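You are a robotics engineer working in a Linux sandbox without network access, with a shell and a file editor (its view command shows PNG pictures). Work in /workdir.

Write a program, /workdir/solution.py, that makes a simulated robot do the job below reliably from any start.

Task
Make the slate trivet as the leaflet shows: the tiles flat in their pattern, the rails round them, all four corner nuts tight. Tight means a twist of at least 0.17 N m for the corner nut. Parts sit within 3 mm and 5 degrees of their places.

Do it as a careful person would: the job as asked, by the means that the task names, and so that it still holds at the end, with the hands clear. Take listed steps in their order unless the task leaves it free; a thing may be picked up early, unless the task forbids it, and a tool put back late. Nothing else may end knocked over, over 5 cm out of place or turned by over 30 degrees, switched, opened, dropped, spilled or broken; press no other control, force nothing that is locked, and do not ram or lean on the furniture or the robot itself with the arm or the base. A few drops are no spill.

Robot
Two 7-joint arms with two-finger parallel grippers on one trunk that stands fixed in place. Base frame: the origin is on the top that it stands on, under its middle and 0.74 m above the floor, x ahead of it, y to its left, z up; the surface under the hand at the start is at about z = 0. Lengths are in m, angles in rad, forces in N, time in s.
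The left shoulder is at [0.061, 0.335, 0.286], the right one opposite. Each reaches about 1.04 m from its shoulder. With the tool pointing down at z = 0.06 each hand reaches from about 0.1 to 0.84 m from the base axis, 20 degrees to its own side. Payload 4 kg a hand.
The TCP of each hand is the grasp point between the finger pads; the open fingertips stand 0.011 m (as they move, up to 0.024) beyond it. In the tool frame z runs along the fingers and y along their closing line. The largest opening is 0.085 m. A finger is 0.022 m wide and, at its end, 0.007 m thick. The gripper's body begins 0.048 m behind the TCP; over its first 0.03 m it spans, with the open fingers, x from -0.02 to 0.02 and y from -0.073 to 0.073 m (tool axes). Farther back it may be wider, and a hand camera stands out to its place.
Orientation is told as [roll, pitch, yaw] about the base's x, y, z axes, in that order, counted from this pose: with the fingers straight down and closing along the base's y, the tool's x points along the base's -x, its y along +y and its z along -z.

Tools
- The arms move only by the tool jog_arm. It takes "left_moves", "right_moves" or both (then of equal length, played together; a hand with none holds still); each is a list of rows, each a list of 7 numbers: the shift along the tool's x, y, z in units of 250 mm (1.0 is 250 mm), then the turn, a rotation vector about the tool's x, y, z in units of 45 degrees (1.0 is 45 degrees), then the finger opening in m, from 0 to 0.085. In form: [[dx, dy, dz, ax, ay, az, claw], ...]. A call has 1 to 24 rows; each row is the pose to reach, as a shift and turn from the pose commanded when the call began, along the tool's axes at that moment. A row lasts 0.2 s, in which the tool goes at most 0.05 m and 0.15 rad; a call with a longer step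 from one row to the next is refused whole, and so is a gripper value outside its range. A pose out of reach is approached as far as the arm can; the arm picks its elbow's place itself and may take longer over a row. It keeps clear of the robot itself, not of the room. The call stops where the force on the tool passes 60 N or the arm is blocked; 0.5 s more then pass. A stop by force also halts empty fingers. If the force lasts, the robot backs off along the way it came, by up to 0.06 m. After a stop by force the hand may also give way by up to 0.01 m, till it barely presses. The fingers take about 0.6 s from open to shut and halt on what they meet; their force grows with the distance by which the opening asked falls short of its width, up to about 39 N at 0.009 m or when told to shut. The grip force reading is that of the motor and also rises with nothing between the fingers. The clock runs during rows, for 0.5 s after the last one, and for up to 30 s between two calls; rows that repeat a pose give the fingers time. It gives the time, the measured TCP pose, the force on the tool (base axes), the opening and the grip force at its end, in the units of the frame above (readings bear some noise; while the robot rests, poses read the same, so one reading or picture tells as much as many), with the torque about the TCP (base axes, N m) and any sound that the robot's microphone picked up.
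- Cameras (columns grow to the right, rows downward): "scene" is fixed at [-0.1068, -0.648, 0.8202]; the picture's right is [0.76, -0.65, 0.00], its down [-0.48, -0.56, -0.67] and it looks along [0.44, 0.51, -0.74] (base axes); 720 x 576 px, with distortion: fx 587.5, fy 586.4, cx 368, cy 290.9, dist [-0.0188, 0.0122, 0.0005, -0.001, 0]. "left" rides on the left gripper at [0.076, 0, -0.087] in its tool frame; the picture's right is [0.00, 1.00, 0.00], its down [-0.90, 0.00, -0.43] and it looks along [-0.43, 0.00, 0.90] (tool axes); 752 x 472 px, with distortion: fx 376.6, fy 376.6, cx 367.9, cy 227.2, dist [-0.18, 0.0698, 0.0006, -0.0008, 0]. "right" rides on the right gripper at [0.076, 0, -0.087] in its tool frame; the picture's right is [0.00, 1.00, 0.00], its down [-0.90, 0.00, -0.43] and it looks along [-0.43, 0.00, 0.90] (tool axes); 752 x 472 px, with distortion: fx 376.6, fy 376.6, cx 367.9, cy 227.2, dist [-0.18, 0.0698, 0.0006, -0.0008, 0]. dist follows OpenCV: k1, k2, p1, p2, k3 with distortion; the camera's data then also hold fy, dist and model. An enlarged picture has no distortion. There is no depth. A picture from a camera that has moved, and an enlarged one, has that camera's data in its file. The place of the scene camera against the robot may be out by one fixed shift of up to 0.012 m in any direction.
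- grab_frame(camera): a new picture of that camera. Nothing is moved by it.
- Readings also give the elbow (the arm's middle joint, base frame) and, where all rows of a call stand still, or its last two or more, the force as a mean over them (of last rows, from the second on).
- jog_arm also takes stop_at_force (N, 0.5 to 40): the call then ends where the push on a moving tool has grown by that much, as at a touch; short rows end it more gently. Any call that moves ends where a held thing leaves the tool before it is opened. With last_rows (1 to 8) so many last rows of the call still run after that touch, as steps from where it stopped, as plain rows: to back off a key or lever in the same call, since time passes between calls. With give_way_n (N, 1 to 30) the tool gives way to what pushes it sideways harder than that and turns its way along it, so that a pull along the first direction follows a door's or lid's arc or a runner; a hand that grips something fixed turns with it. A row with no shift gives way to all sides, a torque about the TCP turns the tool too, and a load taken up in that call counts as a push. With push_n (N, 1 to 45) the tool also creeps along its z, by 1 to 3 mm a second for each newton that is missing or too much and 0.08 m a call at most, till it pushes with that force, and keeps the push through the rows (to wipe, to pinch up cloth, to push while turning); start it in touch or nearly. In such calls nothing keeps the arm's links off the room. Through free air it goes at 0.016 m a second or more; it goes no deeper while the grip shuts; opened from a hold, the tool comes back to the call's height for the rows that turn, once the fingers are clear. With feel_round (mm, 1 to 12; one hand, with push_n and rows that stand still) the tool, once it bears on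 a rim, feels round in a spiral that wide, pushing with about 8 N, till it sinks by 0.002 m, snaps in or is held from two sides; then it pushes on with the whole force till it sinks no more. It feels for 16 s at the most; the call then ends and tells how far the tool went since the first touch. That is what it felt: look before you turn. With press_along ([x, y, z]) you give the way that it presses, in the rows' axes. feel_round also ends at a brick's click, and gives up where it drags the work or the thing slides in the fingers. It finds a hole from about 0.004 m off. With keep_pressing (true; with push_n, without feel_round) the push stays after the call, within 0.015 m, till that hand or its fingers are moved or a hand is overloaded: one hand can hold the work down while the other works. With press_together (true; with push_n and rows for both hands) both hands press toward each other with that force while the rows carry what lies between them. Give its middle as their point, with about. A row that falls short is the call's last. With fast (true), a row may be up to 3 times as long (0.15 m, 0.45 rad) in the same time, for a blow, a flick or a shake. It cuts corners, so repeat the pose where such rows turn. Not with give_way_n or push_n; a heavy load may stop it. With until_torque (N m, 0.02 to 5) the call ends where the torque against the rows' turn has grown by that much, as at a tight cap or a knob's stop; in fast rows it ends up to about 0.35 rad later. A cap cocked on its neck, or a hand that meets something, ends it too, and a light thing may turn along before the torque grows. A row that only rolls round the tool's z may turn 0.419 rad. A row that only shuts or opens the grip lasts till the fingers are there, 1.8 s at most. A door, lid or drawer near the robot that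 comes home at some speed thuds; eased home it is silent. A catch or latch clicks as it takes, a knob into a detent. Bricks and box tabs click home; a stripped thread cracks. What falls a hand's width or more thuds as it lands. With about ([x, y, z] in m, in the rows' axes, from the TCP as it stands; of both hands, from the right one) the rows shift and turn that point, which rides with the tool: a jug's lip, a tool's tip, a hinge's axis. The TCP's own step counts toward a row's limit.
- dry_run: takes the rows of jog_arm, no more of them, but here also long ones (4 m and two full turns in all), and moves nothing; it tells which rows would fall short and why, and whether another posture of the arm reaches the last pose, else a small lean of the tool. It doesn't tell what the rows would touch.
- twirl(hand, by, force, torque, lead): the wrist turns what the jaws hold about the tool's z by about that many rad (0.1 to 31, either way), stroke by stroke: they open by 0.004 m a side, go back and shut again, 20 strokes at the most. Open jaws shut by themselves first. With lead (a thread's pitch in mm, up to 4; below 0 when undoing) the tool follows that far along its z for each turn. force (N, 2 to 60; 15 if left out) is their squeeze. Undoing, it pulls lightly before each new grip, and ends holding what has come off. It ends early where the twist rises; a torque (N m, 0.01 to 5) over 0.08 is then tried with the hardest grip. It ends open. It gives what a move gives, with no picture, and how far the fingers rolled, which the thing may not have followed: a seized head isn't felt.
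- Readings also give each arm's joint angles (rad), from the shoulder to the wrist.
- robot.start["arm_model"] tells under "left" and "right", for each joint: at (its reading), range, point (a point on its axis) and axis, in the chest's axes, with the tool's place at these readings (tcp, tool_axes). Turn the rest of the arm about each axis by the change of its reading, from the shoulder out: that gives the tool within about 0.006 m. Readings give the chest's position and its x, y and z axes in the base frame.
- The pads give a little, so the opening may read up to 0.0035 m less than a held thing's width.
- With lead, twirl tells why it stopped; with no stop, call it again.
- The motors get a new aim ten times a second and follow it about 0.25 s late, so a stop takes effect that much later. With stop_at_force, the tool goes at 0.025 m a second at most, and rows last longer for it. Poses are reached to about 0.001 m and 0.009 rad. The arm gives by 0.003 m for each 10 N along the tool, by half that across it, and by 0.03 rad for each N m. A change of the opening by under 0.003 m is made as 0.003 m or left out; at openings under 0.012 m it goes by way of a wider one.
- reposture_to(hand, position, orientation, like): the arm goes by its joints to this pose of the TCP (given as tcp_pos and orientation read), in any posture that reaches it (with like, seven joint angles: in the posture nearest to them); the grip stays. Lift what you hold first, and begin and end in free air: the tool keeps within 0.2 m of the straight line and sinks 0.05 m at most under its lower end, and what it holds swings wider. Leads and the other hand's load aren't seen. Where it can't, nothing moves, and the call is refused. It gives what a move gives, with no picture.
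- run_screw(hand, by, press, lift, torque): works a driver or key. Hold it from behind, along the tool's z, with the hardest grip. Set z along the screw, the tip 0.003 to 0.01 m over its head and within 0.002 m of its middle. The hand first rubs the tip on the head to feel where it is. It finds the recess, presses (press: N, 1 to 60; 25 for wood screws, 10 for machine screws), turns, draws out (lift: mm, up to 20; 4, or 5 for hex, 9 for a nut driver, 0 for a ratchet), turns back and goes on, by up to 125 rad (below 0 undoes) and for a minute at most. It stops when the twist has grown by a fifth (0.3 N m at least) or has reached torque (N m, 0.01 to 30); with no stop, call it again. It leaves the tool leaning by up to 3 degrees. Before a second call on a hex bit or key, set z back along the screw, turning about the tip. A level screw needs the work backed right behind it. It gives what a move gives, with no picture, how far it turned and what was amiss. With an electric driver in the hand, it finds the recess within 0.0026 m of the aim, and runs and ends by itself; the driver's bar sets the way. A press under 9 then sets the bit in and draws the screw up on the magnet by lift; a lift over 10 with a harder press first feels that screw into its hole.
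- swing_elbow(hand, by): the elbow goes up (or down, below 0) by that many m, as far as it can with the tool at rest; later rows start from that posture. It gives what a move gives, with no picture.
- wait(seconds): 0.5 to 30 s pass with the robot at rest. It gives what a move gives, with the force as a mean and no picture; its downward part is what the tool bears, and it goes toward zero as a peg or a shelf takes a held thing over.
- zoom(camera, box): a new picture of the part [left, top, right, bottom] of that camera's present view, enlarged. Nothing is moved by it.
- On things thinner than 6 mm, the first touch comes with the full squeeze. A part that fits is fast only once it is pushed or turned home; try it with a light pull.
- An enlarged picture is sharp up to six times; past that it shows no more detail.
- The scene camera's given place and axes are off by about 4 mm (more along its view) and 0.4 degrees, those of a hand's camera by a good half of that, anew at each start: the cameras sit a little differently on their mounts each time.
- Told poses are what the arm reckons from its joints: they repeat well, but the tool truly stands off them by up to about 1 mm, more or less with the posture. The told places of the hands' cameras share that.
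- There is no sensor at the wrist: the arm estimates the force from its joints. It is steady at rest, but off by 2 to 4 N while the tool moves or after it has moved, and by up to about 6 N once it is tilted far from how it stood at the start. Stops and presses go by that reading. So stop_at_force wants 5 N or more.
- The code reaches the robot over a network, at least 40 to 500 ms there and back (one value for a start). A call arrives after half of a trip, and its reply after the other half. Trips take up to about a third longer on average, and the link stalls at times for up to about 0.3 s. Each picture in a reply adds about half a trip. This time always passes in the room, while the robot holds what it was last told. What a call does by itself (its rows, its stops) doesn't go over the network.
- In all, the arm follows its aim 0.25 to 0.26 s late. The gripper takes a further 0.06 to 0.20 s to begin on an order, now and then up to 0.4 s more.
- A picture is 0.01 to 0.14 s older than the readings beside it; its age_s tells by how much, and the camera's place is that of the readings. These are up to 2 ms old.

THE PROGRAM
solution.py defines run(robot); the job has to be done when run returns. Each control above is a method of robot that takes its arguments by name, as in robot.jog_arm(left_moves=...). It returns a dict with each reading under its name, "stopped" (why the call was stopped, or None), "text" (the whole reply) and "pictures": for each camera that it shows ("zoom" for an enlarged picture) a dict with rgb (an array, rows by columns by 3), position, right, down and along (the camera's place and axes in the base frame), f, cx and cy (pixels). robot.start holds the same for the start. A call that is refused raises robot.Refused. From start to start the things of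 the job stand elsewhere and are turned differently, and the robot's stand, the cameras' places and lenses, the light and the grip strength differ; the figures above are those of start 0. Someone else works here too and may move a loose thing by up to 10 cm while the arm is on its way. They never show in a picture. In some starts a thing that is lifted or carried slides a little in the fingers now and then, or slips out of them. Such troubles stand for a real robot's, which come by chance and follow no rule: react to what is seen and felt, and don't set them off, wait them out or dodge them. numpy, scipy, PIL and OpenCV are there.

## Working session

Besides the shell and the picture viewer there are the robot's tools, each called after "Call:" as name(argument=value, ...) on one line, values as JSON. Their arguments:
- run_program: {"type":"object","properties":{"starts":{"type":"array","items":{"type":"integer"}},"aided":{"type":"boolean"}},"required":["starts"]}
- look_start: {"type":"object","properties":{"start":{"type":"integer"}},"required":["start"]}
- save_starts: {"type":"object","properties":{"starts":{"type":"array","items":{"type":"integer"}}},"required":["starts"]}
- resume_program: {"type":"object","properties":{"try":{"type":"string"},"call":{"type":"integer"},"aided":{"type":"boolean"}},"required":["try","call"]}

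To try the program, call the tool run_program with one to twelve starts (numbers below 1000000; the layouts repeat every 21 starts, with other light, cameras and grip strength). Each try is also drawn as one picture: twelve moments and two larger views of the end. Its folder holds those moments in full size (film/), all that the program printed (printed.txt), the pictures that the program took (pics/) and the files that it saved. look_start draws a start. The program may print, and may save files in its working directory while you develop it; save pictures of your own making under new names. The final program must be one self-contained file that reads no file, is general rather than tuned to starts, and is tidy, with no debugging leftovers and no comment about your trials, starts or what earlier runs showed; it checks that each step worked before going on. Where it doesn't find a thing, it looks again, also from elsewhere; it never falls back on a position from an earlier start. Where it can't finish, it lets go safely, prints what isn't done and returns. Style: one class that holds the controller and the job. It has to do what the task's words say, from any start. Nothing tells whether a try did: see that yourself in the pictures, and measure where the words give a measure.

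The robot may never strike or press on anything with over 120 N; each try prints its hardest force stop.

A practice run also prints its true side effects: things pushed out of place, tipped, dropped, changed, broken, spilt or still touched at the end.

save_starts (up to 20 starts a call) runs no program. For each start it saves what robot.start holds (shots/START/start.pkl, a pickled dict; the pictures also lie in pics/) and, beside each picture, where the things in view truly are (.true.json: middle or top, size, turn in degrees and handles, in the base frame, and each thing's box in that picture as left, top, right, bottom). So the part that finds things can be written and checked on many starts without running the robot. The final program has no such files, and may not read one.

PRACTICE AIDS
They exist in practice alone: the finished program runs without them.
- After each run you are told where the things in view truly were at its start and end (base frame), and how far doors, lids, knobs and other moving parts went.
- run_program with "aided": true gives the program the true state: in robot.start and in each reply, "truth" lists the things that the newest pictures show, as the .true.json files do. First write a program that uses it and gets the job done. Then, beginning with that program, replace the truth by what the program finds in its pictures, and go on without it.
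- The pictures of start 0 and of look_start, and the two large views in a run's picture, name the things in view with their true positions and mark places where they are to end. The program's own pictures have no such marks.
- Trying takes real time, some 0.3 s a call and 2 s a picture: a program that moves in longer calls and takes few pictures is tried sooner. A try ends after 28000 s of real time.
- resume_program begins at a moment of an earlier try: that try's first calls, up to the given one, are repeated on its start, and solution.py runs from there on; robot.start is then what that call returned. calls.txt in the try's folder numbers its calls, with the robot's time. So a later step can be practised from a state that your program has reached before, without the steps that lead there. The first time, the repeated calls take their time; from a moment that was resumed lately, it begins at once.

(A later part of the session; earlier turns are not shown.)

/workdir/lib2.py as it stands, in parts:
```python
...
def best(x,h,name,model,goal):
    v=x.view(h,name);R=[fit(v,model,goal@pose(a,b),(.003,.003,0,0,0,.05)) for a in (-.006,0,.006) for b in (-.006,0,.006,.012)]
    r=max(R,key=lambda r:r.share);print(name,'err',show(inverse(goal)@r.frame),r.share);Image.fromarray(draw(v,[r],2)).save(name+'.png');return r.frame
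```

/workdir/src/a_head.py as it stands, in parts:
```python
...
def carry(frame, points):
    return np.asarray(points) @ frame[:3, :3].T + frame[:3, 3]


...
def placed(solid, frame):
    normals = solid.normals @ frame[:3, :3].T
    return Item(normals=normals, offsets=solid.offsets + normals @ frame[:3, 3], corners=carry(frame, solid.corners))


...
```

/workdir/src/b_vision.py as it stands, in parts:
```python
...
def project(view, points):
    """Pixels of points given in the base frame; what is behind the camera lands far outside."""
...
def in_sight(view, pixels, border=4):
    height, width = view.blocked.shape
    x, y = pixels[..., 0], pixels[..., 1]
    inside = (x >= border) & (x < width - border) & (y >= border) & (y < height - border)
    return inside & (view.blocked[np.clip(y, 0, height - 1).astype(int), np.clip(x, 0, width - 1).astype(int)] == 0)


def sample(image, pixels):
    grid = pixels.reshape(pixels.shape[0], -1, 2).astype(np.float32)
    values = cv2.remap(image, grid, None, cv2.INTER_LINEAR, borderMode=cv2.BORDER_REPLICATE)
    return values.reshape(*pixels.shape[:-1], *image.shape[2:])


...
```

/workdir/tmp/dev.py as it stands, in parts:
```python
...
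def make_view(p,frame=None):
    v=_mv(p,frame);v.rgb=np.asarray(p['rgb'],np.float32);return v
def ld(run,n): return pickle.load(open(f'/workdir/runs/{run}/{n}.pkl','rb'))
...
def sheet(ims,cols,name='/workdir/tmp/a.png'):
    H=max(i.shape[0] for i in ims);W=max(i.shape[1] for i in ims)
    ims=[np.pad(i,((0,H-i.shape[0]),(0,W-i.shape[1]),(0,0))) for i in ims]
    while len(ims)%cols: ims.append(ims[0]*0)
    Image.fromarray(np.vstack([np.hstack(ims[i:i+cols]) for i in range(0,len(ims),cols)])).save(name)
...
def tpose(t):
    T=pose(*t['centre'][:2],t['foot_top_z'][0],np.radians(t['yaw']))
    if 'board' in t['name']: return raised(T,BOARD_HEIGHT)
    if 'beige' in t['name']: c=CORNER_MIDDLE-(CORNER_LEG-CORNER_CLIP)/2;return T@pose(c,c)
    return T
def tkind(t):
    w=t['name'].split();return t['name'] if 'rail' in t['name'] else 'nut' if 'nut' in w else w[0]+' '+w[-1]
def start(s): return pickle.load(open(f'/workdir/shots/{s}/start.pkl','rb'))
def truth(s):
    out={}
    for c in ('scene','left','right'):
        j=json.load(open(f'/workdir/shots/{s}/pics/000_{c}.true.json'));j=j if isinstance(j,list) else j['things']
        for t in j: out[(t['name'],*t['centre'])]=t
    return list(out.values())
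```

```bash
cd /workdir; cat > tmp/k2.py <<'E'
exec(open('/workdir/tmp/dev.py').read())
R=pickle.load(open('tmp/room.pkl','rb'));ims=[]
for s in (1,3,9,12,14,17):
    d=start(s);B,L,W=R[s];best=None
    for c in ('left','right','scene'):
        v=make_view(d['pictures'][c]);g=np.dstack(np.meshgrid(np.linspace(-.21,.21,630),np.linspace(.306,0,459),[0.]))
        px=project(v,carry(L@PAGE_MOUNTING,g));sc=in_sight(v,px).mean()*(.5 if c=='scene' else 1)
        if best is None or sc>best[0]: best=sc,sample(v.rgb,px)*in_sight(v,px)[...,None]
    ims.append(best[1].clip(0,255).astype(np.uint8))
sheet(ims,3)
def gap(a,b):
    n=np.vstack([b.normals,-a.normals]);n=n[abs(n[:,2])<.5];return ((a.corners@n.T).min(0)-(b.corners@n.T).max(0)).max()
for s in list(range(20))+[21,22,26,28,36,39]:
    T=truth(s);S=[placed((BOARD if 'board' in t['name'] else KINDS[tkind(t)].shape).body,tpose(t)) for t in T]
    G=sorted((round(gap(S[i],S[j])*1000),T[i]['name'][:10],T[j]['name'][:10]) for i in range(len(T)) for j in range(i))
    print(s,G[:4])
p=ld('009_start1','r1a');print({k:v for k,v in p.items() if k not in('rgb','state','truth')})
E
python tmp/k2.py; ls runs/004_start1/pics | head -30; cut -c1-420 runs/010_start1/printed.txt; grep -o "roll [-0-9.]* t [0-9.]*\|open [0-9.]* [0-9.]*" runs/011_start1/printed.txt | paste - - | head -50
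```

```text
0 [(26, 'short rail', 'long rail'), (29, 'green squa', 'long rail'), (38, 'green squa', 'long rail'), (38, 'short rail', 'trivet boa')]
1 [(19, 'beige corn', 'short rail'), (31, 'long rail', 'long rail'), (33, 'short rail', 'trivet boa'), (36, 'short rail', 'trivet boa')]
2 [(18, 'short rail', 'trivet boa'), (23, 'short rail', 'long rail'), (27, 'long rail', 'trivet boa'), (31, 'green squa', 'long rail')]
3 [(26, 'beige corn', 'beige corn'), (36, 'short rail', 'trivet boa'), (45, 'grey end t', 'short rail'), (51, 'black end ', 'long rail')]
4 [(17, 'short rail', 'trivet boa'), (22, 'long rail', 'trivet boa'), (32, 'beige corn', 'green squa'), (36, 'short rail', 'long rail')]
5 [(28, 'grey end t', 'long rail'), (31, 'beige corn', 'beige corn'), (31, 'grey end t', 'green squa'), (33, 'beige corn', 'trivet boa')]
6 [(19, 'green squa', 'short rail'), (26, 'short rail', 'trivet boa'), (29, 'black end ', 'orange squ'), (30, 'short rail', 'trivet boa')]
7 [(14, 'short rail', 'trivet boa'), (18, 'short rail', 'trivet boa'), (26, 'green squa', 'long rail'), (35, 'beige corn', 'orange squ')]
8 [(18, 'short rail', 'trivet boa'), (25, 'long rail', 'trivet boa'), (28, 'beige corn', 'short rail'), (32, 'long rail', 'short rail')]
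9 [(23, 'grey end t', 'long rail'), (30, 'green squa', 'short rail'), (32, 'short rail', 'trivet boa'), (33, 'grey end t', 'grey end t')]
10 [(15, 'long rail', 'trivet boa'), (20, 'orange squ', 'long rail'), (20, 'short rail', 'trivet boa'), (22, 'beige corn', 'green squa')]
11 [(21, 'long rail', 'trivet boa'), (22, 'short rail', 'trivet boa'), (24, 'short rail', 'trivet boa'), (27, 'black end ', 'green squa')]
12 [(17, 'orange squ', 'short rail'), (21, 'grey end t', 'orange squ'), (23, 'beige corn', 'green squa'), (30, 'black end ', 'beige corn')]
13 [(22, 'beige corn', 'green squa'), (23, 'long rail', 'long rail'), (26, 'black end ', 'short rail'), (28, 'orange squ', 'long rail')]
14 [(23, 'long rail', 'trivet boa'), (29, 'short rail', 'long rail'), (35, 'beige corn', 'orange squ'), (35, 'short rail', 'trivet boa')]
15 [(18, 'short rail', 'trivet boa'), (26, 'long rail', 'long rail'), (26, 'long rail', 'short rail'), (26, 'orange squ', 'short rail')]
16 [(23, 'green squa', 'orange squ'), (23, 'short rail', 'trivet boa'), (25, 'orange squ', 'long rail'), (27, 'long rail', 'trivet boa')]
17 [(22, 'beige corn', 'short rail'), (27, 'grey end t', 'short rail'), (31, 'long rail', 'short rail'), (34, 'grey end t', 'green squa')]
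18 [(19, 'green squa', 'trivet boa'), (23, 'beige corn', 'trivet boa'), (30, 'long rail', 'long rail'), (31, 'green squa', 'long rail')]
19 [(18, 'long rail', 'trivet boa'), (20, 'beige corn', 'green squa'), (22, 'black end ', 'orange squ'), (24, 'grey end t', 'long rail')]
21 [(26, 'short rail', 'long rail'), (29, 'green squa', 'long rail'), (38, 'green squa', 'long rail'), (38, 'short rail', 'trivet boa')]
22 [(19, 'beige corn', 'short rail'), (28, 'black end ', 'long rail'), (31, 'long rail', 'long rail'), (33, 'short rail', 'trivet boa')]
26 [(28, 'grey end t', 'long rail'), (31, 'beige corn', 'beige corn'), (31, 'grey end t', 'green squa'), (32, 'beige corn', 'trivet boa')]
28 [(14, 'short rail', 'trivet boa'), (18, 'short rail', 'trivet boa'), (26, 'green squa', 'long rail'), (35, 'beige corn', 'orange squ')]
36 [(18, 'short rail', 'trivet boa'), (26, 'long rail', 'long rail'), (26, 'long rail', 'short rail'), (26, 'orange squ', 'short rail')]
39 [(19, 'green squa', 'trivet boa'), (23, 'beige corn', 'trivet boa'), (30, 'long rail', 'long rail'), (31, 'green squa', 'long rail')]
{'position': array([0.2786, 0.1148, 0.2154]), 'right': array([ 0.9758, -0.2185,  0.    ]), 'down': array([-0.1975, -0.882 ,  0.4279]), 'along': array([-0.0935, -0.4175, -0.9038]), 'f': 376.6, 'cx': 367.9, 'cy': 227.2, 'fy': 376.6, 'dist': array([-0.18  ,  0.0698,  0.0006, -0.0008,  0.    ]), 'model': 'radial', 'age_s': 0.036, 'hand': 'left', 'cmd': (array([0.2622, 0.0407, 0.1288]), array([[ 0.225 ,  0.9744,  0.    ],
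       [ 0.9744, -0.225 ,  0.    ],
       [ 0.    ,  0.    , -1.    ]]))}
000_left.json
000_left.png
000_right.json
000_right.png
000_scene.json
000_scene.png
006_left.json
006_left.png
007_zoom.json
007_zoom.png
012_zoom.json
012_zoom.png
016_zoom.json
016_zoom.png
025_left.json
025_left.png
026_zoom.json
026_zoom.png
031_left.json
031_left.png
032_zoom.json
032_zoom.png
036_zoom.json
036_zoom.png
041_zoom.json
041_zoom.png
046_left.json
046_left.png
048_left.json
048_left.png
start t 73.4 [0.5341, 0.1215, 0.0682] [0. 0. 0.] [0. 0. 0.] F [1.4, 2.5, -3.0] T [-0.48, 0.25, -0.1] open 0.0232 21.8 q [0.312, 0.764, -0.166, 1.564, 0.157, 0.824, 1.08] stopped in row 6 (left hand): the force on the tool changed by as much as was asked; the commanded pose now lies on the row's line, as far along as the tool got
    ['fingers rolled: 6.283', 'strokes: 4']
twirl t 104.8 [0.5338, 0.1213, 0.0723] [-0.3 -0.2  4.1] [ 3.9 -1.2 -0. ] F [-0.7, 1.3, 1.3] T [-0.29, 0.07, 0.0] open 0.0355 0.0 q [0.258, 0.77, -0.262, 1.56, 0.25, 0.845, 1.004] 
[-0.003, -0.004, 1.522] [2.618, -5.061]
    ['fingers rolled: 6.283', 'strokes: 4']
twirl t 136.7 [0.5336, 0.1202, 0.0715] [-0.2 -1.1 -0.8] [ 2.9 -2.1  6. ] F [-0.4, 2.0, 0.1] T [-0.28, 0.13, -0.05] open 0.0355 0.1 q [0.236, 0.777, -0.309, 1.56, 0.3, 0.848, 0.955] 
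[-0.005, -0.007, 1.528] [2.618, -5.061]
    ['fingers rolled: 14.835', 'strokes: 6']
twirl t 197.0 [0.5341, 0.1201, 0.0686] [ 0.5 -0.1 -2.9] [    4.     23.3 -2281.9] F [-0.8, 1.2, -0.6] T [-0.23, -0.06, -0.03] open 0.0355 0.1 q [-0.063, 0.969, -0.901, 1.532, 0.836, 1.068, 2.841] 
[0.005, 0.009, -0.754] [2.618, -5.061]
    ['fingers rolled: 12.584', 'strokes: 7', 'stopped: the twist at the wrist rose to the torque asked for']
twirl t 270.7 [0.534, 0.1209, 0.0665] [-0.1  0.8 -2.1] [  18.3  -28.6 2907.8] F [-0.1, 0.3, -0.1] T [-0.12, 0.11, -0.18] open 0.0355 0.0 q [0.298, 0.778, -0.197, 1.548, 0.192, 0.846, 0.419] the twist at the wrist rose to the torque asked for
[0.002, -0.014, 2.154] [2.618, -5.061]
open 0.0232 21.8	open 0.0232 21.3
roll 0.80 t 76.5	open 0.0232 22.1
roll -4.00 t 80.5	open 0.0344 0.1
roll 4.00 t 81.7	open 0.0232 21.6
roll -4.00 t 85.9	open 0.0344 0.0
roll 4.00 t 87.4	open 0.0248 21.5
roll -4.00 t 88.9	open 0.0339 0.1
roll 4.00 t 95.1	open 0.024 21.7
roll -4.00 t 99.3	open 0.0339 0.0
roll 4.00 t 101.8	open 0.0232 21.4
roll 0.03 t 102.6	open 0.0232 21.6
roll 0.03 t 103.3	open 0.0232 21.9
roll 0.03 t 104.1	open 0.0232 21.8
roll 0.03 t 104.9	open 0.0232 21.7
roll 0.03 t 105.6	open 0.0232 21.6
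roll 0.03 t 106.4	open 0.0232 21.6
roll 0.03 t 107.2	open 0.0232 22.1
roll 0.03 t 107.9	open 0.0232 21.8
open 0.0344 0.2	
```

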